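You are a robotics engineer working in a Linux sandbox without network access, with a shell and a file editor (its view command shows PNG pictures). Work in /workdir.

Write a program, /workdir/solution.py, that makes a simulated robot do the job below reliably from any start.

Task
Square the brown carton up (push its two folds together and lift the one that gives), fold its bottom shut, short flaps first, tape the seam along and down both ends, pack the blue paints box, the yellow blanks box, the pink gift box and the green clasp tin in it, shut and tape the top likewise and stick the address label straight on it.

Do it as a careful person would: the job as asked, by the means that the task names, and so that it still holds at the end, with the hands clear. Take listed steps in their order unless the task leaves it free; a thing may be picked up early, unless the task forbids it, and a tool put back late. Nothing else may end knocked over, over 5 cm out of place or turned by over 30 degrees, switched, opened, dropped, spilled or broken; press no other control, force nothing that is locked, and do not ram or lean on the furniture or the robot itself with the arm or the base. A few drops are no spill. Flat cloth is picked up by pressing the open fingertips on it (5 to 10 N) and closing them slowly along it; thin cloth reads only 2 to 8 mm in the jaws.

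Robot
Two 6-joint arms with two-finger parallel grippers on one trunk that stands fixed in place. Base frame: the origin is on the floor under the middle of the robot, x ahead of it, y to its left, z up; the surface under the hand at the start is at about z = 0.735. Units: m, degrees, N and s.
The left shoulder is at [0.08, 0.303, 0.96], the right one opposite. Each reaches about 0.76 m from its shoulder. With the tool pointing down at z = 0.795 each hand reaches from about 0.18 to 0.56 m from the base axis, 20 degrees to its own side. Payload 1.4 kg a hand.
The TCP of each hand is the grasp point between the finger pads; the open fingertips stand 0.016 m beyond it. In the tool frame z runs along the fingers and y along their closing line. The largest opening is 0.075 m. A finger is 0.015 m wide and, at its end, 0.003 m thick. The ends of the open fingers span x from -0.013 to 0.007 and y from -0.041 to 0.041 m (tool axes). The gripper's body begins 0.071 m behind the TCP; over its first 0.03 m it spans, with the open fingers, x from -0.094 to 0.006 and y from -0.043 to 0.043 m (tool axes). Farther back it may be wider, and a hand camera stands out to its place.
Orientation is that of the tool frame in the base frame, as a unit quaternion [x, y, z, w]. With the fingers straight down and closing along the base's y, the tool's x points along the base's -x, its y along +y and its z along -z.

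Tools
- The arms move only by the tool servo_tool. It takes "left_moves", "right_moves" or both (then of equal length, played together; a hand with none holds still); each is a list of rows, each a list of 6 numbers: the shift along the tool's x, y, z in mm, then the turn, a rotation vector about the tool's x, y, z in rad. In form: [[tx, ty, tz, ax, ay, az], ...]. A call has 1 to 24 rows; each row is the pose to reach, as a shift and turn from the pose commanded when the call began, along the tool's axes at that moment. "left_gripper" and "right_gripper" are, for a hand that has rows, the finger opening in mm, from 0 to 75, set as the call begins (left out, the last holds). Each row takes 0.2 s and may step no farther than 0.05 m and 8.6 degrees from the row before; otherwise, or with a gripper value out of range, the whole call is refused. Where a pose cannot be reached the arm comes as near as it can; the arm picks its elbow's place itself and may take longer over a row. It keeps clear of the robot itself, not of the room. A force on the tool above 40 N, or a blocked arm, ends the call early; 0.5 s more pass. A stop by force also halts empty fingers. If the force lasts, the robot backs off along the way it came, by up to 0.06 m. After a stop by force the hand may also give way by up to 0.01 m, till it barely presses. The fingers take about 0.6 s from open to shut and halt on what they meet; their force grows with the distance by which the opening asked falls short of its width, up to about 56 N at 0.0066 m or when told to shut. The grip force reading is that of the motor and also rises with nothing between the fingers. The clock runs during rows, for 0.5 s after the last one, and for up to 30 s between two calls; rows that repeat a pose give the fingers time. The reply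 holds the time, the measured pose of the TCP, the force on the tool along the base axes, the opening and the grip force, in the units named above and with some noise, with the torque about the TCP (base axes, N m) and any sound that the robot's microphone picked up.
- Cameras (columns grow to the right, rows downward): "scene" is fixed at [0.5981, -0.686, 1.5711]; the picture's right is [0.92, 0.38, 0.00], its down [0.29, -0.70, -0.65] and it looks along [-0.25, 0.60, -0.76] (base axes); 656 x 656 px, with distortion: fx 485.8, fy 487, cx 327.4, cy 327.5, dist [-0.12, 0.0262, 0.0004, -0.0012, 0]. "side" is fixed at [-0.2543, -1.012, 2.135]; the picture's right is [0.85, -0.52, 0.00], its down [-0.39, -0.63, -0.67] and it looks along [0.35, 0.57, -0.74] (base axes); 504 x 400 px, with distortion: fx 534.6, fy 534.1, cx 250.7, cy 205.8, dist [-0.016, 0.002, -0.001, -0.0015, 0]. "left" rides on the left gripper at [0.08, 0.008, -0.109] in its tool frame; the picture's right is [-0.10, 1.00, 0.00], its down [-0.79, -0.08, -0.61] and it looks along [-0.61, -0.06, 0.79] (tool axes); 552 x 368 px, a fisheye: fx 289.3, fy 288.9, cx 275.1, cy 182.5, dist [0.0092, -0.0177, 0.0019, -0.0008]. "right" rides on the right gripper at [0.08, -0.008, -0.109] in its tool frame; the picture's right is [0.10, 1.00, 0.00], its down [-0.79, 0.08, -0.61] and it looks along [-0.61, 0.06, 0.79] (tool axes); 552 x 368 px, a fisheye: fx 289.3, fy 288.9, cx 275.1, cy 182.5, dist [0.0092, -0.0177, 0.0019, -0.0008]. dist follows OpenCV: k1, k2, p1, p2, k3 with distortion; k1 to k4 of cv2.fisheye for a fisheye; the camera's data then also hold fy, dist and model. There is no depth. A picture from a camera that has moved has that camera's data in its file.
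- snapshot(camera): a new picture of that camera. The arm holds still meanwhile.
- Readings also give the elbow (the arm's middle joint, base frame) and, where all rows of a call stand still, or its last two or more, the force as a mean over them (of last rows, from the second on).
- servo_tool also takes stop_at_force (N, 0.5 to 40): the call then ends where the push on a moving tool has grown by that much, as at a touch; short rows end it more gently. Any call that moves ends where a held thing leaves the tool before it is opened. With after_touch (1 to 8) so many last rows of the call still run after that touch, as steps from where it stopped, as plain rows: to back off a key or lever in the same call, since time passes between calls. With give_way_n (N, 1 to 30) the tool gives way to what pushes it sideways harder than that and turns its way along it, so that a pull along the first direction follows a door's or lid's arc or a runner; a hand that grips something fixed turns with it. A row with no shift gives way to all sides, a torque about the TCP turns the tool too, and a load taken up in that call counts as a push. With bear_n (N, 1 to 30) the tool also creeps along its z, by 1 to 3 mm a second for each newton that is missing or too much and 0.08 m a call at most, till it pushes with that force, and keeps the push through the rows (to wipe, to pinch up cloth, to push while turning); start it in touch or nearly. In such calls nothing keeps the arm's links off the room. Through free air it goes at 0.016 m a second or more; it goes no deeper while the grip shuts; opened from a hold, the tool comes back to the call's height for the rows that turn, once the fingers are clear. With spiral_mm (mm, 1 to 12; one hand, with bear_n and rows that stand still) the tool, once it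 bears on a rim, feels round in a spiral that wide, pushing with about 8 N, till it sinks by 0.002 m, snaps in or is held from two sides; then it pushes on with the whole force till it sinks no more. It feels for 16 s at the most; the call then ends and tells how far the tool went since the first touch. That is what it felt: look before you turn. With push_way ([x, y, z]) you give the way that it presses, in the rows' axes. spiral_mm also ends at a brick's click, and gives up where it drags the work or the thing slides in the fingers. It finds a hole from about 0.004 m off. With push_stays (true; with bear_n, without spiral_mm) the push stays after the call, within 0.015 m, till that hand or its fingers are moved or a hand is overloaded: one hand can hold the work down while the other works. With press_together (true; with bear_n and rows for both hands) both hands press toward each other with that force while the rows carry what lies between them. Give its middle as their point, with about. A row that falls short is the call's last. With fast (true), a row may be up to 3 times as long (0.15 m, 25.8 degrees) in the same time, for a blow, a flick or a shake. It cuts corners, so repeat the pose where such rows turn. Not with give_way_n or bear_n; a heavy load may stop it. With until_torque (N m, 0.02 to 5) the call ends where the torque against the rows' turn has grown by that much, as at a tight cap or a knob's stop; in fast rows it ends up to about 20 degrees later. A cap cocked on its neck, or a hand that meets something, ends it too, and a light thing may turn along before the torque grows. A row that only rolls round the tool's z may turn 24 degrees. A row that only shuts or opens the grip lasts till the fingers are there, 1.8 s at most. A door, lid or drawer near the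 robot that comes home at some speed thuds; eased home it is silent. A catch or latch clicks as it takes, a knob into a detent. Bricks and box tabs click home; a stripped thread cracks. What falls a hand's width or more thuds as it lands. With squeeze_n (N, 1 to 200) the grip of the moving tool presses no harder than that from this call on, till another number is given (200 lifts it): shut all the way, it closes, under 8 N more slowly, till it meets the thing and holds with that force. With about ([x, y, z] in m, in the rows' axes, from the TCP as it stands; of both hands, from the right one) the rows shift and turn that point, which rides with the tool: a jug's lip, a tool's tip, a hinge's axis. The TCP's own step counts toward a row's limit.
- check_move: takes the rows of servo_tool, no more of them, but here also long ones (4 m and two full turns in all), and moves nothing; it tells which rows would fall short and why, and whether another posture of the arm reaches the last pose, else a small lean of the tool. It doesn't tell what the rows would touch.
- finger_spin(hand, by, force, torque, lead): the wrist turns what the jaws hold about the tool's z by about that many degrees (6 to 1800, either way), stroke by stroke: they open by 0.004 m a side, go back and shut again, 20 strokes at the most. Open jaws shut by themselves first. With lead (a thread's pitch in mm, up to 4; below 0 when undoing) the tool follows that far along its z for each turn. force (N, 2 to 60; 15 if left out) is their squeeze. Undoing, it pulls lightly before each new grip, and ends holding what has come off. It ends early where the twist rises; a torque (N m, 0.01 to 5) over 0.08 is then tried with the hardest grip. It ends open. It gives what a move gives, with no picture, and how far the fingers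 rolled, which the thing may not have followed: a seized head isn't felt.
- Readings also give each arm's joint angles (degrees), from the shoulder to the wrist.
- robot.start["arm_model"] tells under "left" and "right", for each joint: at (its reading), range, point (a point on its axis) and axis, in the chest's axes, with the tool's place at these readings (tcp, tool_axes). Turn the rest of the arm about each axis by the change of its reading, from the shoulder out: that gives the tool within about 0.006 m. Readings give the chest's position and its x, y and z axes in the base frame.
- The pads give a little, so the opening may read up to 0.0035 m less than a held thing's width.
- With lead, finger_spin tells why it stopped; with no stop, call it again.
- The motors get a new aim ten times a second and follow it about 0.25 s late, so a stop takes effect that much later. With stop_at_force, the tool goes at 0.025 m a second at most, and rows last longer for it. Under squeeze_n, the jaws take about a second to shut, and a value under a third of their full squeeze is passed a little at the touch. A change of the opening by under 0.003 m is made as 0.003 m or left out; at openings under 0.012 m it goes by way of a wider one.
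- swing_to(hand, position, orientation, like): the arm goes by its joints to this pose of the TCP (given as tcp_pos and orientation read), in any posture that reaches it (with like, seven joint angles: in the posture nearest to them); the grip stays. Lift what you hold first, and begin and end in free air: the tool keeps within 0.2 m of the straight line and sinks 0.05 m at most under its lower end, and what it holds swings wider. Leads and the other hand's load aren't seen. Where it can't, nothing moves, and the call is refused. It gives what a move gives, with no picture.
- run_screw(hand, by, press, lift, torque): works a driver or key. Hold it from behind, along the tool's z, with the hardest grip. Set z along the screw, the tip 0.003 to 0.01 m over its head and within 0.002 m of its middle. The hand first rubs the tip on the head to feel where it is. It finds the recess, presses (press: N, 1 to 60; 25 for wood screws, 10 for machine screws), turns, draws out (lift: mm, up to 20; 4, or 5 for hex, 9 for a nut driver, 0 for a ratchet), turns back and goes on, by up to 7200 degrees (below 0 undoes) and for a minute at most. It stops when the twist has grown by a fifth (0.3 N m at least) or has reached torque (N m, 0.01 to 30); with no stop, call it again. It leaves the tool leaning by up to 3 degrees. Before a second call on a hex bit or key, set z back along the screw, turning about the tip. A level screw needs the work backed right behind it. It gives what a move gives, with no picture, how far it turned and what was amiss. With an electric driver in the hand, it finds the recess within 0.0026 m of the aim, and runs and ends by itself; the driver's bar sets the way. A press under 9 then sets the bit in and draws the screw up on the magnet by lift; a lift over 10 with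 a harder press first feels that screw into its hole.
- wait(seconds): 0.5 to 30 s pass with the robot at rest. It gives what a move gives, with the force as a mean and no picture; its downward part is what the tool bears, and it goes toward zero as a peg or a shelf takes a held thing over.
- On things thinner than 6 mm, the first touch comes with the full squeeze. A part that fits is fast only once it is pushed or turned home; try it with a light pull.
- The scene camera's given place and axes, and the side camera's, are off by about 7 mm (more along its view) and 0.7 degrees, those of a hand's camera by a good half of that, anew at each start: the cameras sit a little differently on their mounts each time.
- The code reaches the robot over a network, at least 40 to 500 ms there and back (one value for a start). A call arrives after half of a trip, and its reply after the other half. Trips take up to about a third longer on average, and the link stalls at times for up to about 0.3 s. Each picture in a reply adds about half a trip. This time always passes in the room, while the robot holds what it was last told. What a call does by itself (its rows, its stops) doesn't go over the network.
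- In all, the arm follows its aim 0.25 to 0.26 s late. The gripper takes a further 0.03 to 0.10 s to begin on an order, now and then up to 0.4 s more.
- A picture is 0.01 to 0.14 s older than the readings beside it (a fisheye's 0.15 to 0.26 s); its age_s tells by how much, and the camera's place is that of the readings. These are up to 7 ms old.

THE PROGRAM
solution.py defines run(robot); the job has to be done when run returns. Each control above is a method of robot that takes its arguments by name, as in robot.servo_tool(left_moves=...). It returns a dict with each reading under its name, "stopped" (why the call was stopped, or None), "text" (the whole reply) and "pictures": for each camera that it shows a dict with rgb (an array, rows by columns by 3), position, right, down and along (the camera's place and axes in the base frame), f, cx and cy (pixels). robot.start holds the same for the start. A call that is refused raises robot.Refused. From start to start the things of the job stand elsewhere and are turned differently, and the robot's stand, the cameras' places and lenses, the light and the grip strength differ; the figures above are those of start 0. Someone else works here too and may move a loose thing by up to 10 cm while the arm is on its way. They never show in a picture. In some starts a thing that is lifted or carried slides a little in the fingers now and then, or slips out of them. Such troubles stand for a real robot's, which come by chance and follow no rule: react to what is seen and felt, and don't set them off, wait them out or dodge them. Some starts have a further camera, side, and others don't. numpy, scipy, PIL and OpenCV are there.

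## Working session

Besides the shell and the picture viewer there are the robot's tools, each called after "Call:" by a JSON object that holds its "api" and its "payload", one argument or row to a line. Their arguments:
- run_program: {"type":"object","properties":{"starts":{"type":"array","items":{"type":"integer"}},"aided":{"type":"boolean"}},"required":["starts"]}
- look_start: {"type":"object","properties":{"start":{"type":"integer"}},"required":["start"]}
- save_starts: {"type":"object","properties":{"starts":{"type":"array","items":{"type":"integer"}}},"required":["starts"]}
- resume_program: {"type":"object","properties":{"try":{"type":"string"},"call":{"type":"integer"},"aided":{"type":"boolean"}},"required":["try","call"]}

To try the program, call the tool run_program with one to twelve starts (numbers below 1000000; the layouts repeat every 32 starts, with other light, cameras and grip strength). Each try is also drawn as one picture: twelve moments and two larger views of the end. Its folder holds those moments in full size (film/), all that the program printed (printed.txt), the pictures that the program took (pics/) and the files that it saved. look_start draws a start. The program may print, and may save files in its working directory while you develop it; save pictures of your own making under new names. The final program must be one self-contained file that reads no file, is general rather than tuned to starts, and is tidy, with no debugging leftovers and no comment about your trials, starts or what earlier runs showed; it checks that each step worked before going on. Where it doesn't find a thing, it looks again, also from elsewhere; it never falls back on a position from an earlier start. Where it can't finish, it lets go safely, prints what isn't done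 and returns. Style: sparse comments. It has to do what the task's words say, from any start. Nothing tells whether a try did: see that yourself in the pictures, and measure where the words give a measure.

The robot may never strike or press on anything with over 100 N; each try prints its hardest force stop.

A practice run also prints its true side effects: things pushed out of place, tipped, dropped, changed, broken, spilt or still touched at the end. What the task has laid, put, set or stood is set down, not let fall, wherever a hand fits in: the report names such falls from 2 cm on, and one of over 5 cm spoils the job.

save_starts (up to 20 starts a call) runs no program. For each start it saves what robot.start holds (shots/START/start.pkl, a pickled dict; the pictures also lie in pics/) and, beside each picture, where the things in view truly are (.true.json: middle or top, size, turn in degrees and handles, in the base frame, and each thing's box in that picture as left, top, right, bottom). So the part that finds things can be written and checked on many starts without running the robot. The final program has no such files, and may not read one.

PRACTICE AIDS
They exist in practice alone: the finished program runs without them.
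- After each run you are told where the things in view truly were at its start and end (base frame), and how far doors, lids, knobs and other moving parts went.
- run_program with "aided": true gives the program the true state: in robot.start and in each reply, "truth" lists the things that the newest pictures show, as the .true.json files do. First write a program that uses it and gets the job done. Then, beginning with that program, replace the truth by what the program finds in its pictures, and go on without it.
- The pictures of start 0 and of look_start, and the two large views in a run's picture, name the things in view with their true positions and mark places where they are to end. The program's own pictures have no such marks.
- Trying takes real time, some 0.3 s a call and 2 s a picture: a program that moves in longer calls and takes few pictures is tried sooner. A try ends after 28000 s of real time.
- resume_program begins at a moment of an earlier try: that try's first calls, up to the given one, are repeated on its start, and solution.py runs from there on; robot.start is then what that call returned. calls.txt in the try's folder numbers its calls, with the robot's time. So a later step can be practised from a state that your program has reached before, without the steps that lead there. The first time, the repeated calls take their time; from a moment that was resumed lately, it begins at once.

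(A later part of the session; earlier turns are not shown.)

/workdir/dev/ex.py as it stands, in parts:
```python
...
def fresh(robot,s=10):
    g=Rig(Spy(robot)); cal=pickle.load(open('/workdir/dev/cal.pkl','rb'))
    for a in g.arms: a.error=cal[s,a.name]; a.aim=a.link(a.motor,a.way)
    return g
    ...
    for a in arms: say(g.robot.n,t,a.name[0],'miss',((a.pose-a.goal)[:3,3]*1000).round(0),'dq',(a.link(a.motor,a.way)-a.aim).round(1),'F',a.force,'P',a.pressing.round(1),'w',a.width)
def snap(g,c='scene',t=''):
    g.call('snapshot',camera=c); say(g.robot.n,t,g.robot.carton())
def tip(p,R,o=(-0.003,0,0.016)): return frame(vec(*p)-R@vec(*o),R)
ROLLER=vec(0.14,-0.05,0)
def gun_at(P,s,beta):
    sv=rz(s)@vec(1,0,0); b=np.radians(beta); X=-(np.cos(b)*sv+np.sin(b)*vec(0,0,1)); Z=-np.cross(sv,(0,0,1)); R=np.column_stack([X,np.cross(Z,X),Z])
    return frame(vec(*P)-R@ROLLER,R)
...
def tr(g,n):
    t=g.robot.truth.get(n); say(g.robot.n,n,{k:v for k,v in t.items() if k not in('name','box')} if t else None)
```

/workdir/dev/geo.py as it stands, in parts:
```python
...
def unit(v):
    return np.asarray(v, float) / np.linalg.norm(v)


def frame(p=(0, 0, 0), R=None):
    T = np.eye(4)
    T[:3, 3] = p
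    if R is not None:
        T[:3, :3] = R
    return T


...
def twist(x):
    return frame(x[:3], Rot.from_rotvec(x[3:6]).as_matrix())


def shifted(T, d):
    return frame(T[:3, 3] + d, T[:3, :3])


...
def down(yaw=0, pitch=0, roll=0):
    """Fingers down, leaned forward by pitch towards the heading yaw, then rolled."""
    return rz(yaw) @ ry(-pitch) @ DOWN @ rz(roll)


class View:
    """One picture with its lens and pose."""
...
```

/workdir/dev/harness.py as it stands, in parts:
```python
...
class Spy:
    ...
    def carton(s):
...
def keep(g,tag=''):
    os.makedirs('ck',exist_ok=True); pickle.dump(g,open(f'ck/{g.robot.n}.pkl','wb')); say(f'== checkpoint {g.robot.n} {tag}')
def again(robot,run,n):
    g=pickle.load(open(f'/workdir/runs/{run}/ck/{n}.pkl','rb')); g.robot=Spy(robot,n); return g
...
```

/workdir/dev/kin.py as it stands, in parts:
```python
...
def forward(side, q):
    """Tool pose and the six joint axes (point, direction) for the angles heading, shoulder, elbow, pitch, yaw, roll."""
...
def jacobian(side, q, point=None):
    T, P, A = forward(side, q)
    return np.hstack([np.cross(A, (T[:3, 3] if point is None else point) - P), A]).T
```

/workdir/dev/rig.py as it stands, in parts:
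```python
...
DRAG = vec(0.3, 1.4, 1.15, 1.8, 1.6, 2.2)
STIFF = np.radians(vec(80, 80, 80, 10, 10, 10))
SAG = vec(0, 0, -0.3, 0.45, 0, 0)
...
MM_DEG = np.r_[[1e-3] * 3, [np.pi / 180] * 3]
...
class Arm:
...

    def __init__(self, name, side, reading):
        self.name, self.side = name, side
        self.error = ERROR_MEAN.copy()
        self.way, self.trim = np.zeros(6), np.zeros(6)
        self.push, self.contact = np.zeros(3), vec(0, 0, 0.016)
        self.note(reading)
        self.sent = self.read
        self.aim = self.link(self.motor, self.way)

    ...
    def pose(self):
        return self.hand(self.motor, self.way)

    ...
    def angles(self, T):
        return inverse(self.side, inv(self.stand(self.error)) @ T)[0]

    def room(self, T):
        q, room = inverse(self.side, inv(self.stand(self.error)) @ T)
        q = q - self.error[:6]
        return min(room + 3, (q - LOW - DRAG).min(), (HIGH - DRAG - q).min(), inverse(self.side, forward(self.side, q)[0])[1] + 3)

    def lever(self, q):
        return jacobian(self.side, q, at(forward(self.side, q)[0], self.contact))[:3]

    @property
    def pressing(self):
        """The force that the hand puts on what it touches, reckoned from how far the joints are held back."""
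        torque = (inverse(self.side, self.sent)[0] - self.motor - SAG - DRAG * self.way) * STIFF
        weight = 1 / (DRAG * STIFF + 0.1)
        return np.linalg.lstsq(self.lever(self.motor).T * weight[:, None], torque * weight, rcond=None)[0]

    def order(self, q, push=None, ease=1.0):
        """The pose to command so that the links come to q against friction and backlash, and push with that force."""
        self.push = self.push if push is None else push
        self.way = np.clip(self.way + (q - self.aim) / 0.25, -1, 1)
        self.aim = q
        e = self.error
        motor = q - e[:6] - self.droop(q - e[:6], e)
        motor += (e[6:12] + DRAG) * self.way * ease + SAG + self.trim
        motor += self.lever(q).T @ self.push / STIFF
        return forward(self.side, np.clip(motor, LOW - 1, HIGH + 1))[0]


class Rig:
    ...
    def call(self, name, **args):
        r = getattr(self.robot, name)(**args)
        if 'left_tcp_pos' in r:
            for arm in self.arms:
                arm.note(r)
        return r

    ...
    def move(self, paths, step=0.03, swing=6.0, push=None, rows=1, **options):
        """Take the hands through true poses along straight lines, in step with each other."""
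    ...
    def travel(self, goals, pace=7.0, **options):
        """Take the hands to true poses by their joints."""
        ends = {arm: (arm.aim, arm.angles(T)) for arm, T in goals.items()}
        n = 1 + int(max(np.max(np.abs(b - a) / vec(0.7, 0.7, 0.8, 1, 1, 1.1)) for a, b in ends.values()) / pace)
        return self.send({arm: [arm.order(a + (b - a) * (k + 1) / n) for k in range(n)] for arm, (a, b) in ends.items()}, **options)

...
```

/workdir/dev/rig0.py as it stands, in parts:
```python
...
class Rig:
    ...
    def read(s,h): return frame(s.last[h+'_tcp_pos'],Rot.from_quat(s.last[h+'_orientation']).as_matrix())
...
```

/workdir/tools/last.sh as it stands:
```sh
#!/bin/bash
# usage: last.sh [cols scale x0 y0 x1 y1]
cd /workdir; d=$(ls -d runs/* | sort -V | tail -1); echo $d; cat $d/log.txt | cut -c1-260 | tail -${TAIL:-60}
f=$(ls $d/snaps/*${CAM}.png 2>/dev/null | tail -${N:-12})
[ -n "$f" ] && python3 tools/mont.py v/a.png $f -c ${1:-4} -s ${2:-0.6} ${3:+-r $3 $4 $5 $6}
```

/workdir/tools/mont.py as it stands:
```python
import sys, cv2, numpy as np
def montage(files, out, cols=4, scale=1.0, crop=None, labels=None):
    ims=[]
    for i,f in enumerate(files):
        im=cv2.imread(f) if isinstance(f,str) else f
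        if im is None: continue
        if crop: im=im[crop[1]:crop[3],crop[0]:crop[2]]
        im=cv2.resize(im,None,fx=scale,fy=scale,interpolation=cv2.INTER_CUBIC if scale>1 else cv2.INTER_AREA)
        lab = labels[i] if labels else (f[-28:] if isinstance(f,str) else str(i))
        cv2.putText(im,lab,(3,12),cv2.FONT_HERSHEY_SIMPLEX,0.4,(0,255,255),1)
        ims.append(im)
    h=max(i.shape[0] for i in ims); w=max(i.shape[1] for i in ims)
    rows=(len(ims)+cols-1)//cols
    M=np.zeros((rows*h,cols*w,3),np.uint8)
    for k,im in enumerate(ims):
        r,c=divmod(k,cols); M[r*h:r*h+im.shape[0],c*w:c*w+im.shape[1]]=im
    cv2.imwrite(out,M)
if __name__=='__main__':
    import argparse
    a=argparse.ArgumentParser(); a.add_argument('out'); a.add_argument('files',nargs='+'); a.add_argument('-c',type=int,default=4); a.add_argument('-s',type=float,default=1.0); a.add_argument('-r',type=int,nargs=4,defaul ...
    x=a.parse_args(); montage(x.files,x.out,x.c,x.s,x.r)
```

Call:
{"api": "run_program", "payload": {
  "starts": [10],
  "aided": true
}}

```text
start 10: the program ran to its end; ended at 37 s after 23 calls; force stops 0; side effects: order gun is still touched; picture: runs/010_start10/film.png
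truly, at the start (base frame, m): brown carton middle [0.423, 0.124, 0.737], turned -90.0 degrees; blue paints box middle [0.332, 0.482, 0.754], turned -51.0 degrees; brown carton inside top [0.378, 0.124, 0.813], turned -90.0 degrees; yellow blanks box middle [0.291, 0.311, 0.752], turned 64.0 degrees; pink gift box middle [0.424, 0.381, 0.749], turned 3.0 degrees; green clasp tin middle [0.391, -0.422, 0.752], turned -113.0 degrees; address label middle [0.558, 0.384, 0.81], turned -90.0 degrees; brown carton back bottom flap middle [0.334, -0.026, 0.746], turned to 0.0 degrees (shut 90.0, open 0.0); brown carton back wall middle [0.423, -0.026, 0.746], turned to 178.0 degrees (shut 90.0, open 0.0); brown carton right wall middle [0.423, -0.061, 0.739], turned to 2.0 degrees (shut 90.0, open 0.0); brown carton front bottom flap middle [0.334, 0.124, 0.737], turned to 0.0 degrees (shut 90.0, open 0.0); brown carton left bottom flap middle [0.338, 0.159, 0.743], turned to 0.0 degrees (shut 90.0, open 0.0); brown carton back top flap middle [0.512, -0.026, 0.746], turned to 0.0 degrees (shut 90.0, open 0.0); brown carton left wall middle [0.423, 0.159, 0.743], turned to 2.0 degrees (shut 90.0, open 0.0); red tape gun middle [0.446, -0.252, 0.764], turned 2.0 degrees; brown carton front top flap middle [0.512, 0.124, 0.737], turned to 0.0 degrees (shut 90.0, open 0.0)
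truly, at the end (base frame, m): brown carton middle [0.423, 0.124, 0.737], turned -90.0 degrees; blue paints box middle [0.332, 0.482, 0.754], turned -51.0 degrees; brown carton inside top [0.378, 0.124, 0.813], turned -90.0 degrees; yellow blanks box middle [0.291, 0.311, 0.752], turned 64.0 degrees; pink gift box middle [0.424, 0.381, 0.749], turned 3.0 degrees; green clasp tin middle [0.391, -0.422, 0.752], turned -113.0 degrees; address label middle [0.558, 0.384, 0.81], turned -90.0 degrees; red tape gun middle [0.451, -0.037, 0.98], turned -78.0 degrees; brown carton back wall middle [0.423, -0.026, 0.746], turned to 178.0 degrees (shut 90.0, open 0.0); brown carton back top flap middle [0.512, -0.026, 0.746], turned to 0.0 degrees (shut 90.0, open 0.0); brown carton right wall middle [0.423, -0.061, 0.739], turned to 2.0 degrees (shut 90.0, open 0.0); brown carton left bottom flap middle [0.338, 0.159, 0.743], turned to 0.0 degrees (shut 90.0, open 0.0); brown carton back bottom flap middle [0.334, -0.026, 0.746], turned to 0.0 degrees (shut 90.0, open 0.0); brown carton front top flap middle [0.512, 0.124, 0.737], turned to 0.0 degrees (shut 90.0, open 0.0); brown carton left wall middle [0.423, 0.159, 0.743], turned to 2.0 degrees (shut 90.0, open 0.0); brown carton left top flap middle [0.508, 0.159, 0.743], turned to 0.0 degrees (shut 90.0, open 0.0)
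truly, parts that move: brown carton back bottom flap turns from 90 (shut) to 0 (open) degrees: 0 at the start, 0 to 0 on the way, 0 at the end; brown carton back wall turns from 90 (shut) to 0 (open) degrees: 178 at the start, 178 to 178 on the way, 178 at the end; brown carton right wall turns from 90 (shut) to 0 (open) degrees: 2 at the start, 2 to 2 on the way, 2 at the end; brown carton front bottom flap turns from 90 (shut) to 0 (open) degrees: 0 at the start, 0 to 0 on the way, 0 at the end; brown carton left bottom flap turns from 90 (shut) to 0 (open) degrees: 0 at the start, 0 to 0 on the way, 0 at the end; brown carton back top flap turns from 90 (shut) to 0 (open) degrees: 0 at the start, 0 to 0 on the way, 0 at the end; brown carton left wall turns from 90 (shut) to 0 (open) degrees: 2 at the start, 2 to 2 on the way, 2 at the end; brown carton front top flap turns from 90 (shut) to 0 (open) degrees: 0 at the start, 0 to 0 on the way, 0 at the end
```

```bash
cd /workdir; tools/last.sh 3 0.7
```

```text
runs/010_start10
2  C[0.423, 0.124, 0.737] y-90 t0 bbfk=0 btfk=0 bwk=178 fbf=0 ftf=0 in[0.378, 0.124, 0.813] y-90 lbf=0 lw=2 rbf=-0 rw=2
4  C[0.423, 0.124, 0.737] y-90 t0 bbfk=0 btfk=0 bwk=178 fbf=0 in[0.378, 0.124, 0.813] y-90 lbf=0 lw=2 rbf=-0 rtf=-0 rw=2
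w 0.0218
6 lift r miss [-13.  -6.  -6.] dq [-0.1  0.9  1.   1.1 -1.3 -1. ] F [-0.7 -0.2 -6.2] P [1.5 1.1 3.9] w 0.0218
7  C[0.423, 0.124, 0.737] y-90 t0 bbfk=0 btfk=0 bwk=178 in[0.378, 0.124, 0.813] y-90 lbf=0 lw=2 rbf=-0 rtf=-0 rw=2
7 red tape gun {'centre': [0.428, -0.261, 0.834], 'size': [0.307, 0.125, 0.058], 'yaw': 4.0, 'tilt': 6, 'foot_top_z': [0.79, 0.878], 'handles': [[0.337, -0.285, 0.843]], 'n': 7}
8  C[0.423, 0.124, 0.737] y-90 t0 bbfk=0 btfk=0 bwk=178 fbf=0 in[0.378, 0.124, 0.813] y-90 lbf=0 lw=2 rbf=-0 rtf=-0 rw=2
13  C[0.423, 0.124, 0.737] y-90 t0 bbfk=0 btfk=0 bwk=178 fbf=0 in[0.378, 0.124, 0.813] y-90 lbf=0 lw=2 rbf=-0 rw=2
13 red tape gun {'centre': [0.519, -0.355, 0.764], 'size': [0.307, 0.125, 0.058], 'yaw': -85.0, 'tilt': 0, 'foot_top_z': [0.735, 0.793], 'handles': [[0.494, -0.263, 0.764]], 'n': 13}
16  C[0.423, 0.124, 0.737] y-90 t0 bbfk=0 btfk=0 bwk=178 fbf=0 in[0.378, 0.124, 0.813] y-90 lbf=0 lw=2 rbf=-0 rw=2
w 0.0218
18 lift r miss [ -8.   2. -15.] dq [ 0.   1.6  0.7  0.5  1.1 -1.5] F [ 0.   0.6 -6.7] P [ 0.2 -0.   4.9] w 0.0218
19  C[0.423, 0.124, 0.737] y-90 t0 bbfk=0 btfk=0 bwk=178 fbf=0 in[0.378, 0.124, 0.813] y-90 lbf=0 lw=2 rbf=-0 rw=2
19 red tape gun {'centre': [0.504, -0.348, 0.846], 'size': [0.307, 0.125, 0.058], 'yaw': -82.0, 'tilt': 5, 'foot_top_z': [0.805, 0.888], 'handles': [[0.474, -0.258, 0.852]], 'n': 19}
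== checkpoint 19 
21 up r miss [ -4.  -3. -38.] dq [0.1 1.5 0.6 5.4 0.1 2.6] F [ 2.9  4.8 -4.3] P [-0.7 -0.8  4.1] w 0.0218
22  C[0.423, 0.124, 0.737] y-90 t0 bbfk=0 btfk=0 bwk=178 ftf=0 in[0.378, 0.124, 0.813] y-90 lbf=0 lw=2 rbf=-0 rw=2
22 red tape gun {'centre': [0.451, -0.037, 0.98], 'size': [0.307, 0.125, 0.058], 'yaw': -77.0, 'tilt': 85, 'foot_top_z': [0.813, 1.148], 'handles': [[0.435, 0.014, 1.059]], 'n': 22}
23  C[0.423, 0.124, 0.737] y-90 t0 bbfk=0 btfk=0 bwk=178 ftf=0 in[0.378, 0.124, 0.813] y-90 lbf=0 ltf=0 lw=2 rbf=-0 rw=2
== checkpoint 23 
real time 61
```

View /workdir/v/a.png

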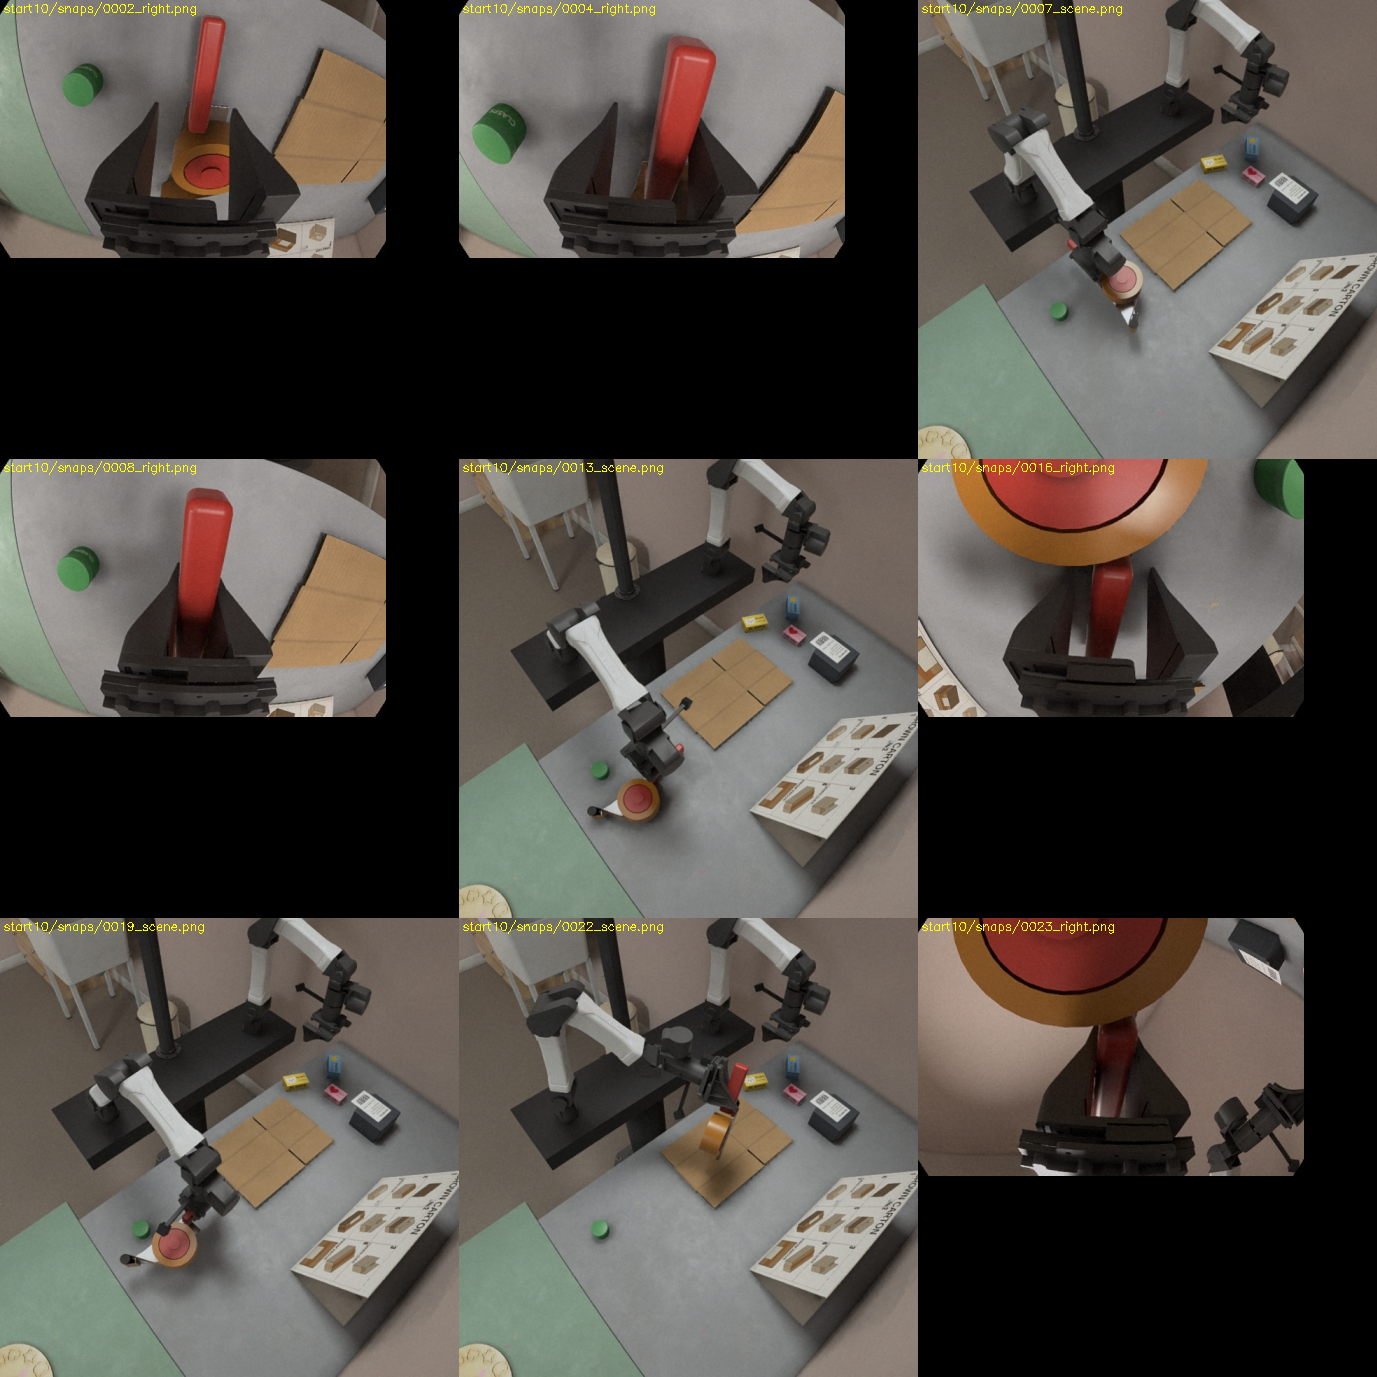

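```bash
cd /workdir; python3 - <<'E'
s=open('dev/rig.py').read()
s=s.replace('''    def __init__(self, name, side, reading):
        self.name, self.side = name, side''','''    weight, heavy = 0.0, np.zeros(3)

    def __init__(self, name, side, reading):
        self.name, self.side = name, side''')
s=s.replace('''    def lever(self, q):
        return jacobian(self.side, q, at(forward(self.side, q)[0], self.contact))[:3]
''','''    def lever(self, q, point=None):
        return jacobian(self.side, q, at(forward(self.side, q)[0], self.contact if point is None else point))[:3]

    def sag(self, q):
        return SAG - self.lever(q, self.heavy)[2] * -self.weight / STIFF
'''.replace("SAG - self.lever(q, self.heavy)[2] * -self.weight / STIFF","SAG + self.lever(q, self.heavy)[2] * self.weight / STIFF"))
s=s.replace("- self.motor - SAG - DRAG","- self.motor - self.sag(self.motor) - DRAG").replace("* ease + SAG + self.trim","* ease + self.sag(q) + self.trim")
open('dev/rig.py','w').write(s)
s=open('dev/ex.py').read()
s=s.replace("def snap(g,c='scene',t=''):\n    g.call('snapshot',camera=c); say(g.robot.n,t,g.robot.carton())","def snap(g,c='scene',t='',q=False):\n    g.call('snapshot',camera=c)\n    if not q: say(g.robot.n,t,g.robot.carton())")
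open('dev/ex.py','w').write(s)
E
cat > solution.py <<'E'
import sys; sys.path.insert(0,'/workdir/dev')
from ex import *
@guarded
def run(robot):
    g=again(robot,'010_start10',23); L,R=g.arms
    V=frame((-0.052,-0.021,-0.006),down(180))
    R.weight=4.6; R.heavy=at(inv(V),(0.01,-0.005,0)); R.contact=at(inv(V),ROLLER)
    s=110; sv=rz(s)@vec(1,0,0); P=vec(0.47,-0.10,0.7585)
    TL=tip((0.50,0.14,0.743),rx(-35)@down(0))
    g.travel({L:shifted(TL,(0,0,.06))},left_gripper=0); g.move({L:TL},step=.015); g.move({L:TL},push={L:vec(0,0,-10)},rows=2)
    def ro(t): say(g.robot.n,t,'roller',at(R.pose,R.contact),'F',R.force,'P',R.pressing.round(1),'M',g.robot.last['right_moment'])
    g.move({R:gun_at(P+(0,0,.04),s,50)@V},step=.015); ro('above'); snap(g,'left',q=1); snap(g); tr(g,'red tape gun')
    g.move({R:gun_at(P,s,50)@V},step=.01); g.move({R:gun_at(P,s,50)@V},push={R:vec(0,0,-6)},rows=3); ro('press'); snap(g,'left',q=1); keep(g)
    for d in (.03,.06,.1):
        g.move({R:gun_at(P+sv*d,s,50)@V},step=.01); ro(d); snap(g,'left',q=1)
    snap(g); tr(g,'red tape gun'); keep(g)
    for b in (65,80,95,110):
        g.move({R:gun_at(P+sv*.1,s,b)@V},swing=4); ro(b); snap(g,'left',q=1)
    snap(g); keep(g)
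E
```

```text
(no output)
```

Call:
{"api": "resume_program", "payload": {
  "try": "010_start10",
  "call": 23,
  "aided": true
}}

```text
start 10: the program ran to its end; ended at 61 s after 25 calls; force stops 0; side effects: order left top is still touched; order gun is still touched; picture: runs/011_start10/film.png
truly, at the start (base frame, m): brown carton middle [0.423, 0.124, 0.737], turned -90.0 degrees; blue paints box middle [0.332, 0.482, 0.754], turned -51.0 degrees; brown carton inside top [0.378, 0.124, 0.813], turned -90.0 degrees; yellow blanks box middle [0.291, 0.311, 0.752], turned 64.0 degrees; pink gift box middle [0.424, 0.381, 0.749], turned 3.0 degrees; green clasp tin middle [0.391, -0.422, 0.752], turned -113.0 degrees; address label middle [0.558, 0.384, 0.81], turned -90.0 degrees; brown carton back bottom flap middle [0.334, -0.026, 0.746], turned to 0.0 degrees (shut 90.0, open 0.0); brown carton back wall middle [0.423, -0.026, 0.746], turned to 178.0 degrees (shut 90.0, open 0.0); brown carton right wall middle [0.423, -0.061, 0.739], turned to 2.0 degrees (shut 90.0, open 0.0); brown carton front bottom flap middle [0.334, 0.124, 0.737], turned to 0.0 degrees (shut 90.0, open 0.0); brown carton left bottom flap middle [0.338, 0.159, 0.743], turned to 0.0 degrees (shut 90.0, open 0.0); brown carton back top flap middle [0.512, -0.026, 0.746], turned to 0.0 degrees (shut 90.0, open 0.0); brown carton left wall middle [0.423, 0.159, 0.743], turned to 2.0 degrees (shut 90.0, open 0.0); red tape gun middle [0.446, -0.252, 0.764], turned 2.0 degrees; brown carton front top flap middle [0.512, 0.124, 0.737], turned to 0.0 degrees (shut 90.0, open 0.0)
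truly, at the end (base frame, m): brown carton middle [0.423, 0.124, 0.737], turned -90.0 degrees; blue paints box middle [0.332, 0.482, 0.754], turned -51.0 degrees; brown carton inside top [0.379, 0.124, 0.813], turned -90.0 degrees; yellow blanks box middle [0.291, 0.311, 0.752], turned 64.0 degrees; pink gift box middle [0.424, 0.381, 0.749], turned 3.0 degrees; green clasp tin middle [0.391, -0.422, 0.752], turned -113.0 degrees; address label middle [0.558, 0.384, 0.81], turned -90.0 degrees; brown carton left top flap middle [0.508, 0.159, 0.743], turned to 0.3 degrees (shut 90.0, open 0.0); brown carton front top flap middle [0.512, 0.123, 0.737], turned to 0.0 degrees (shut 90.0, open 0.0); red tape gun middle [0.465, -0.091, 0.872], turned 109.0 degrees; brown carton left wall middle [0.423, 0.159, 0.743], turned to 2.0 degrees (shut 90.0, open 0.0); brown carton left bottom flap middle [0.338, 0.159, 0.743], turned to 0.0 degrees (shut 90.0, open 0.0); brown carton front bottom flap middle [0.334, 0.124, 0.737], turned to 0.0 degrees (shut 90.0, open 0.0); brown carton back top flap middle [0.512, -0.026, 0.746], turned to 0.0 degrees (shut 90.0, open 0.0); brown carton back wall middle [0.423, -0.026, 0.746], turned to 178.0 degrees (shut 90.0, open 0.0); brown carton right wall middle [0.423, -0.062, 0.739], turned to 2.0 degrees (shut 90.0, open 0.0)
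truly, parts that move: brown carton back bottom flap turns from 90 (shut) to 0 (open) degrees: 0 at the start, 0 to 0 on the way, 0 at the end; brown carton back wall turns from 90 (shut) to 0 (open) degrees: 178 at the start, 178 to 178 on the way, 178 at the end; brown carton right wall turns from 90 (shut) to 0 (open) degrees: 2 at the start, 2 to 2 on the way, 2 at the end; brown carton front bottom flap turns from 90 (shut) to 0 (open) degrees: 0 at the start, 0 to 0 on the way, 0 at the end; brown carton left bottom flap turns from 90 (shut) to 0 (open) degrees: 0 at the start, 0 to 0 on the way, 0 at the end; brown carton back top flap turns from 90 (shut) to 0 (open) degrees: 0 at the start, 0 to 0 on the way, 0 at the end; brown carton left wall turns from 90 (shut) to 0 (open) degrees: 2 at the start, 2 to 2 on the way, 2 at the end; brown carton front top flap turns from 90 (shut) to 0 (open) degrees: 0 at the start, 0 to 0 on the way, 0 at the end
```

```bash
cd /workdir; CAM=left tools/last.sh 3 0.8
```

```text
runs/011_start10
27 above roller [ 0.469 -0.107  0.797] F [ 0.8 -0.5 -2.3] P [-0.6  0.5  0.5] M [0.23, 0.1, 0.04]
29  C[0.423, 0.124, 0.737] y-90 t0 btfk=0 bwk=178 fbf=-0 ftf=0 in[0.379, 0.124, 0.813] y-90 lbf=0 ltf=0.4 lw=2 rw=2
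29 red tape gun {'centre': [0.451, -0.053, 0.937], 'size': [0.307, 0.125, 0.058], 'yaw': -69.0, 'tilt': 91, 'foot_top_z': [0.781, 1.094], 'handles': [[0.424, 0.018, 0.995]], 'n': 29}
31 press roller [ 0.47  -0.107  0.76 ] F [ 1.6 -0.5  3.1] P [ 1.   0.4 -6.9] M [-0.22, -0.06, 0.1]
== checkpoint 32 
33 0.03 roller [ 0.461 -0.083  0.763] F [-1.3 -3.6  2.9] P [ 0.2  0.8 -6.7] M [-0.3, -0.22, 0.02]
35 0.06 roller [ 0.451 -0.052  0.764] F [-1.1 -3.9  2.4] P [ 0.8  0.6 -7.3] M [-0.47, -0.23, 0.08]
37 0.1 roller [ 0.438 -0.012  0.765] F [-0.2 -4.1  4.8] P [ 0.1  0.8 -7. ] M [-0.57, -0.19, 0.06]
39  C[0.423, 0.124, 0.737] y-90 t0 btfk=0 bwk=178 fbf=-0 ftf=0 in[0.379, 0.124, 0.813] y-90 lbf=0 ltf=0.3 lw=2 rw=2
39 red tape gun {'centre': [0.417, 0.042, 0.899], 'size': [0.307, 0.125, 0.058], 'yaw': -70.0, 'tilt': 91, 'foot_top_z': [0.742, 1.056], 'handles': [[0.392, 0.112, 0.958]], 'n': 39}
== checkpoint 39 
40 65 roller [ 0.439 -0.011  0.763] F [1.3 2.1 1.8] P [ 0.8  0.7 -7.3] M [-0.49, 0.05, -0.03]
42 80 roller [ 0.437 -0.004  0.759] F [ 1.9  2.3 -0.9] P [-2.5 -0.9 -3.9] M [-0.08, 0.1, -0.05]
44 95 roller [ 0.435 -0.004  0.757] F [ 2.7  2.6 -0.9] P [-1.5 -1.4 -4. ] M [0.2, 0.12, -0.03]
46 110 roller [ 0.435 -0.005  0.755] F [0.9 1.3 3.6] P [-2.1 -2.1 -3.4] M [0.35, 0.23, -0.08]
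48  C[0.423, 0.124, 0.737] y-90 t0 btfk=0 bwk=178 fbf=0 ftf=0 in[0.379, 0.124, 0.813] y-90 lbf=0 ltf=0.3 lw=2 rw=2
== checkpoint 48 
real time 45
```

View /workdir/v/a.png

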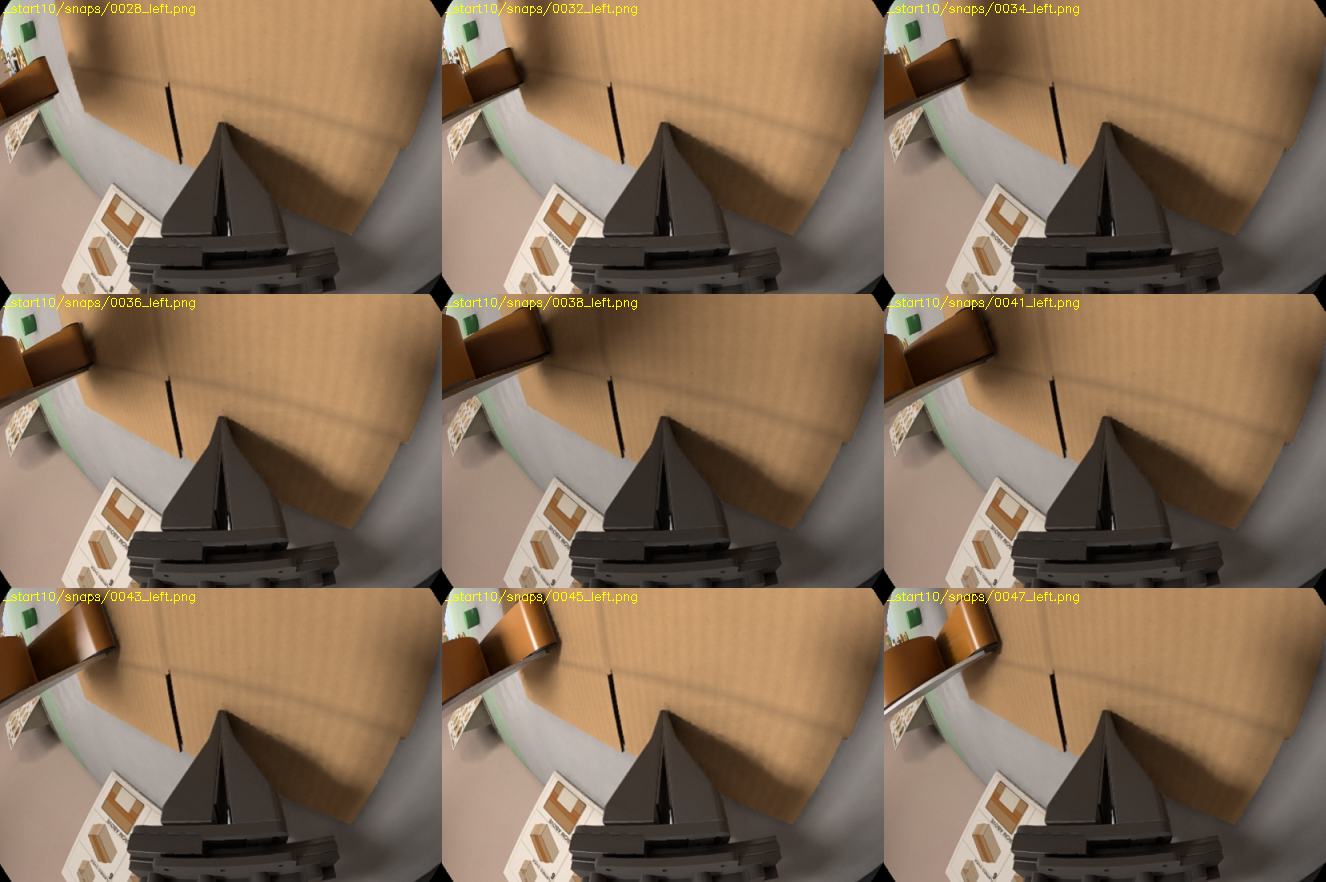

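```bash
cd /workdir; cat >> dev/ex.py <<'E'
def look_from(g,arm,target,dirs,dist,off=(0,-22)):
    """best reachable tool pose whose camera looks at target from one of dirs"""
    side=arm.side; M=frame((0.08,0.008*side,-0.109),Rot.from_matrix(np.column_stack([(-.1*side,1,0),(-.79,-.08*side,-.61),(-.61,-.06*side,.79)])).as_matrix())
    best=None
    for d in dirs:
        z=-unit(d); x=unit(np.cross(z,(0.01,0.02,1))); eye=vec(*target)-z*dist
        for r in range(-180,180,10):
            T=frame(eye,np.column_stack([x,np.cross(z,x),z])@rz(r)@rx(off[1]))@inv(M)
            low=min(at(T,p)[2] for p in ((0,0,.016),(-.094,.05,-.07),(-.094,-.05,-.07),(.1,0,-.1)))
            sc=min(arm.room(T),15)+min(0,low-0.83)*1000-np.abs(arm.angles(T)-arm.aim).max()*.02
            if best is None or sc>best[0]: best=(sc,T)
    return best
E
cat > solution.py <<'E'
import sys; sys.path.insert(0,'/workdir/dev')
from ex import *
@guarded
def run(robot):
    g=again(robot,'010_start10',23); L,R=g.arms
    V=frame((-0.052,-0.021,-0.006),down(180))
    R.weight=4.6; R.heavy=at(inv(V),(0.01,-0.005,0)); R.contact=at(inv(V),ROLLER)
    def view(G,d,dist=0.15):
        P=at(G,ROLLER); b=look_from(g,L,P,[G[:3,:3]@vec(*d)],dist); say(d,b[0]); 
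        if b[0]>0:
            g.travel({L:b[1]},left_gripper=0); g.call('wait',seconds=.5); snap(g,'left',q=1); say(g.robot.n,'hand',R.pose.ravel().tolist())
    g.travel({L:frame((0.33,0.38,1.0),down(0))})
    Rg=rz(115); G=frame(vec(0.40,0.10,0.84)-Rg@ROLLER,Rg)
    g.travel({R:G@V},pace=5)
    for d in ((0.15,0,1),(0.5,0.8,0.8),(1,0.1,0.6),(0.5,-0.7,0.7),(0.3,1,0.4)): view(G,d)
E
```

```text
(no output)
```

Call:
{"api": "resume_program", "payload": {
  "try": "010_start10",
  "call": 23,
  "aided": true
}}

```text
start 10: the program ran to its end; ended at 65 s after 17 calls; force stops 0; side effects: order gun is still touched; picture: runs/012_start10/film.png
truly, at the start (base frame, m): brown carton middle [0.423, 0.124, 0.737], turned -90.0 degrees; blue paints box middle [0.332, 0.482, 0.754], turned -51.0 degrees; brown carton inside top [0.378, 0.124, 0.813], turned -90.0 degrees; yellow blanks box middle [0.291, 0.311, 0.752], turned 64.0 degrees; pink gift box middle [0.424, 0.381, 0.749], turned 3.0 degrees; green clasp tin middle [0.391, -0.422, 0.752], turned -113.0 degrees; address label middle [0.558, 0.384, 0.81], turned -90.0 degrees; brown carton back bottom flap middle [0.334, -0.026, 0.746], turned to 0.0 degrees (shut 90.0, open 0.0); brown carton back wall middle [0.423, -0.026, 0.746], turned to 178.0 degrees (shut 90.0, open 0.0); brown carton right wall middle [0.423, -0.061, 0.739], turned to 2.0 degrees (shut 90.0, open 0.0); brown carton front bottom flap middle [0.334, 0.124, 0.737], turned to 0.0 degrees (shut 90.0, open 0.0); brown carton left bottom flap middle [0.338, 0.159, 0.743], turned to 0.0 degrees (shut 90.0, open 0.0); brown carton back top flap middle [0.512, -0.026, 0.746], turned to 0.0 degrees (shut 90.0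, open 0.0); brown carton left wall middle [0.423, 0.159, 0.743], turned to 2.0 degrees (shut 90.0, open 0.0); red tape gun middle [0.446, -0.252, 0.764], turned 2.0 degrees; brown carton front top flap middle [0.512, 0.124, 0.737], turned to 0.0 degrees (shut 90.0, open 0.0)
truly, at the end (base frame, m): brown carton middle [0.423, 0.124, 0.737], turned -90.0 degrees; blue paints box middle [0.332, 0.482, 0.754], turned -51.0 degrees; brown carton inside top [0.378, 0.124, 0.813], turned -90.0 degrees; yellow blanks box middle [0.291, 0.311, 0.752], turned 64.0 degrees; pink gift box middle [0.424, 0.381, 0.749], turned 3.0 degrees; green clasp tin middle [0.391, -0.422, 0.752], turned -113.0 degrees; address label middle [0.558, 0.384, 0.81], turned -90.0 degrees; red tape gun middle [0.419, -0.056, 0.826], turned 110.0 degrees; brown carton right wall middle [0.423, -0.061, 0.739], turned to 2.0 degrees (shut 90.0, open 0.0); brown carton back wall middle [0.423, -0.026, 0.746], turned to 178.0 degrees (shut 90.0, open 0.0); brown carton back top flap middle [0.512, -0.026, 0.746], turned to 0.0 degrees (shut 90.0, open 0.0); brown carton front bottom flap middle [0.334, 0.124, 0.737], turned to 0.0 degrees (shut 90.0, open 0.0); brown carton left wall middle [0.423, 0.159, 0.743], turned to 2.0 degrees (shut 90.0, open 0.0); brown carton left bottom flap middle [0.338, 0.159, 0.743], turned to 0.0 degrees (shut 90.0, open 0.0); brown carton back bottom flap middle [0.334, -0.026, 0.746], turned to 0.0 degrees (shut 90.0, open 0.0); brown carton front top flap middle [0.512, 0.124, 0.737], turned to 0.0 degrees (shut 90.0, open 0.0)
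truly, parts that move: brown carton back bottom flap turns from 90 (shut) to 0 (open) degrees: 0 at the start, 0 to 0 on the way, 0 at the end; brown carton back wall turns from 90 (shut) to 0 (open) degrees: 178 at the start, 178 to 178 on the way, 178 at the end; brown carton right wall turns from 90 (shut) to 0 (open) degrees: 2 at the start, 2 to 2 on the way, 2 at the end; brown carton front bottom flap turns from 90 (shut) to 0 (open) degrees: 0 at the start, 0 to 0 on the way, 0 at the end; brown carton left bottom flap turns from 90 (shut) to 0 (open) degrees: 0 at the start, 0 to 0 on the way, 0 at the end; brown carton back top flap turns from 90 (shut) to 0 (open) degrees: 0 at the start, 0 to 0 on the way, 0 at the end; brown carton left wall turns from 90 (shut) to 0 (open) degrees: 2 at the start, 2 to 2 on the way, 2 at the end; brown carton front top flap turns from 90 (shut) to 0 (open) degrees: 0 at the start, 0 to 0 on the way, 0 at the end
```

```bash
cd /workdir; CAM=left tools/last.sh 2 2 126 0 426 190 | cut -c1-100
```

```text
runs/012_start10
(0.15, 0, 1) 13.84047732079187
  [26] servo_tool None ['left hand out of reach, approached as far as the arm can: row 13 (row 13: t
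28 hand [-0.40828270042140546, 0.9114754007675894, -0.05017798652962786, 0.4464575440474906, 0.91279
(0.5, 0.8, 0.8) 14.181815421235456
31 hand [-0.4194987672408022, 0.9046374717761375, -0.07517864684819274, 0.4422421574092506, 0.907698
(1, 0.1, 0.6) 14.111560798463971
34 hand [-0.38617828778430013, 0.9210314750374725, -0.05066904414219087, 0.44739450676126996, 0.9222
(0.5, -0.7, 0.7) 13.493559828232526
37 hand [-0.38627867590905, 0.9211444722425718, -0.047766576127088366, 0.44822125259056056, 0.922199
(0.3, 1, 0.4) 13.041743988846768
  [38] servo_tool None ['left hand out of reach, approached as far as the arm can: row 8 (row 8: the
40 hand [-0.3665804933100765, 0.92991450740822, -0.02962686004740004, 0.4543329010233153, 0.93029516
real time 35
```

View /workdir/v/a.png

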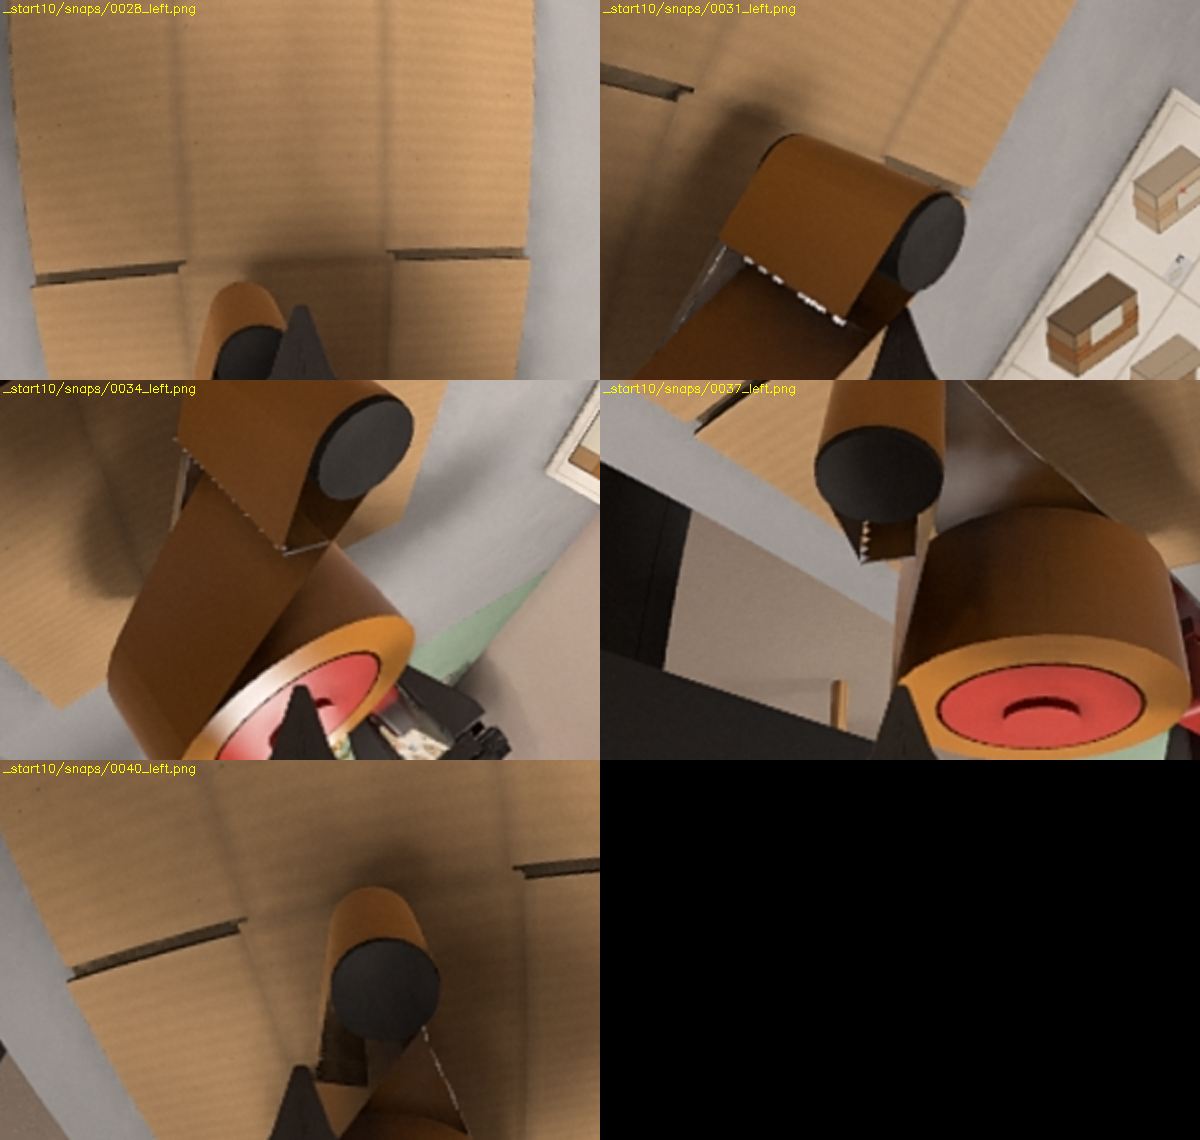

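```bash
cd /workdir; ls runs/005_start10 runs/005_start10/snaps runs/005_start10/pics | head -60; python3 tools/mont.py v/a.png runs/012_start10/snaps/003[147]_left.png runs/012_start10/snaps/0040_left.png -c 2 -s 1.4
```

```text
runs/005_start10:
calls.txt
ck
film
film.png
log.txt
pics
printed.txt
snaps
solution.py

runs/005_start10/pics:
000_left.json
000_left.png
000_right.json
000_right.png
000_scene.json
000_scene.png
000_side.json
000_side.png
006_left.json
006_left.png
012_left.json
012_left.png
013_scene.json
013_scene.png
014_right.json
014_right.png
021_scene.json
021_scene.png
022_left.json
022_left.png
023_right.json
023_right.png

runs/005_start10/snaps:
0005_left.pkl
0005_left.png
0010_left.pkl
0010_left.png
0011_scene.pkl
0011_scene.png
0012_right.pkl
0012_right.png
0018_scene.pkl
0018_scene.png
0019_left.pkl
0019_left.png
0020_right.pkl
0020_right.png
```

View /workdir/v/a.png

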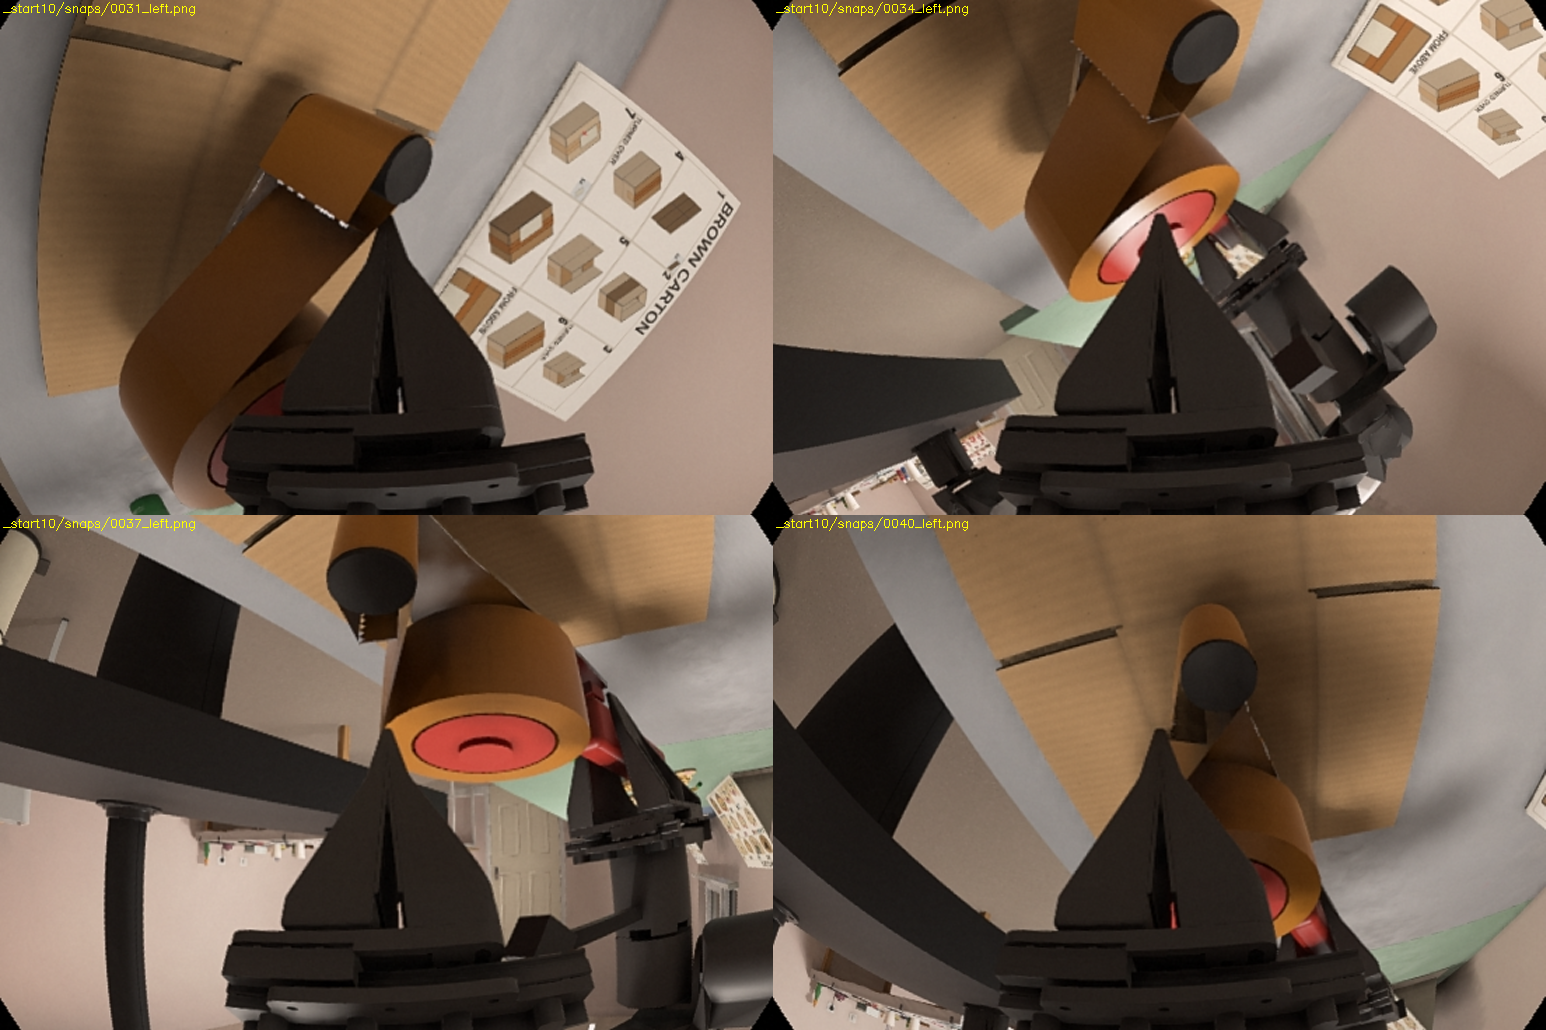

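```bash
cd /workdir; cat >> dev/ex.py <<'E'
def mount(side): return frame((0.08,0.008*side,-0.109),Rot.from_matrix(np.column_stack([(-.1*side,1,0),(-.79,-.08*side,-.61),(-.61,-.06*side,.79)])).as_matrix())
def handview(g,arm):
    r=g.call('snapshot',camera=arm.name); v=View(r['pictures'][arm.name],arm.name)
    v.T=arm.pose@inv(arm.read)@v.T@twist(arm.error[19:25]*MM_DEG); pickle.dump(v,open(f'snaps/{g.robot.n:04d}_view.pkl','wb')); return v
E
cat > solution.py <<'E'
import sys; sys.path.insert(0,'/workdir/dev')
from ex import *
@guarded
def run(robot):
    g=fresh(robot); L,R=g.arms
    G=frame((0.446,-0.252,0.764),rz(2))
    for tgt,d,dist in (((0.12,-0.03,0.026),(-0.1,0,1),0.17),((0.07,-0.02,0.026),(-0.2,0.1,1),0.22),((-0.06,-0.02,0.026),(0,0,1),0.22),((0.10,-0.03,0),(-0.2,1,0.8),0.22),((0.0,-0.03,0),(0,-1,0.8),0.25)):
        b=look_from(g,R,at(G,tgt),[vec(*d)],dist,off=(0,-18)); say(b[0])
        if b[0]>0: g.travel({R:b[1]}); g.call('wait',seconds=.5); handview(g,R)
E
```

```text
(no output)
```

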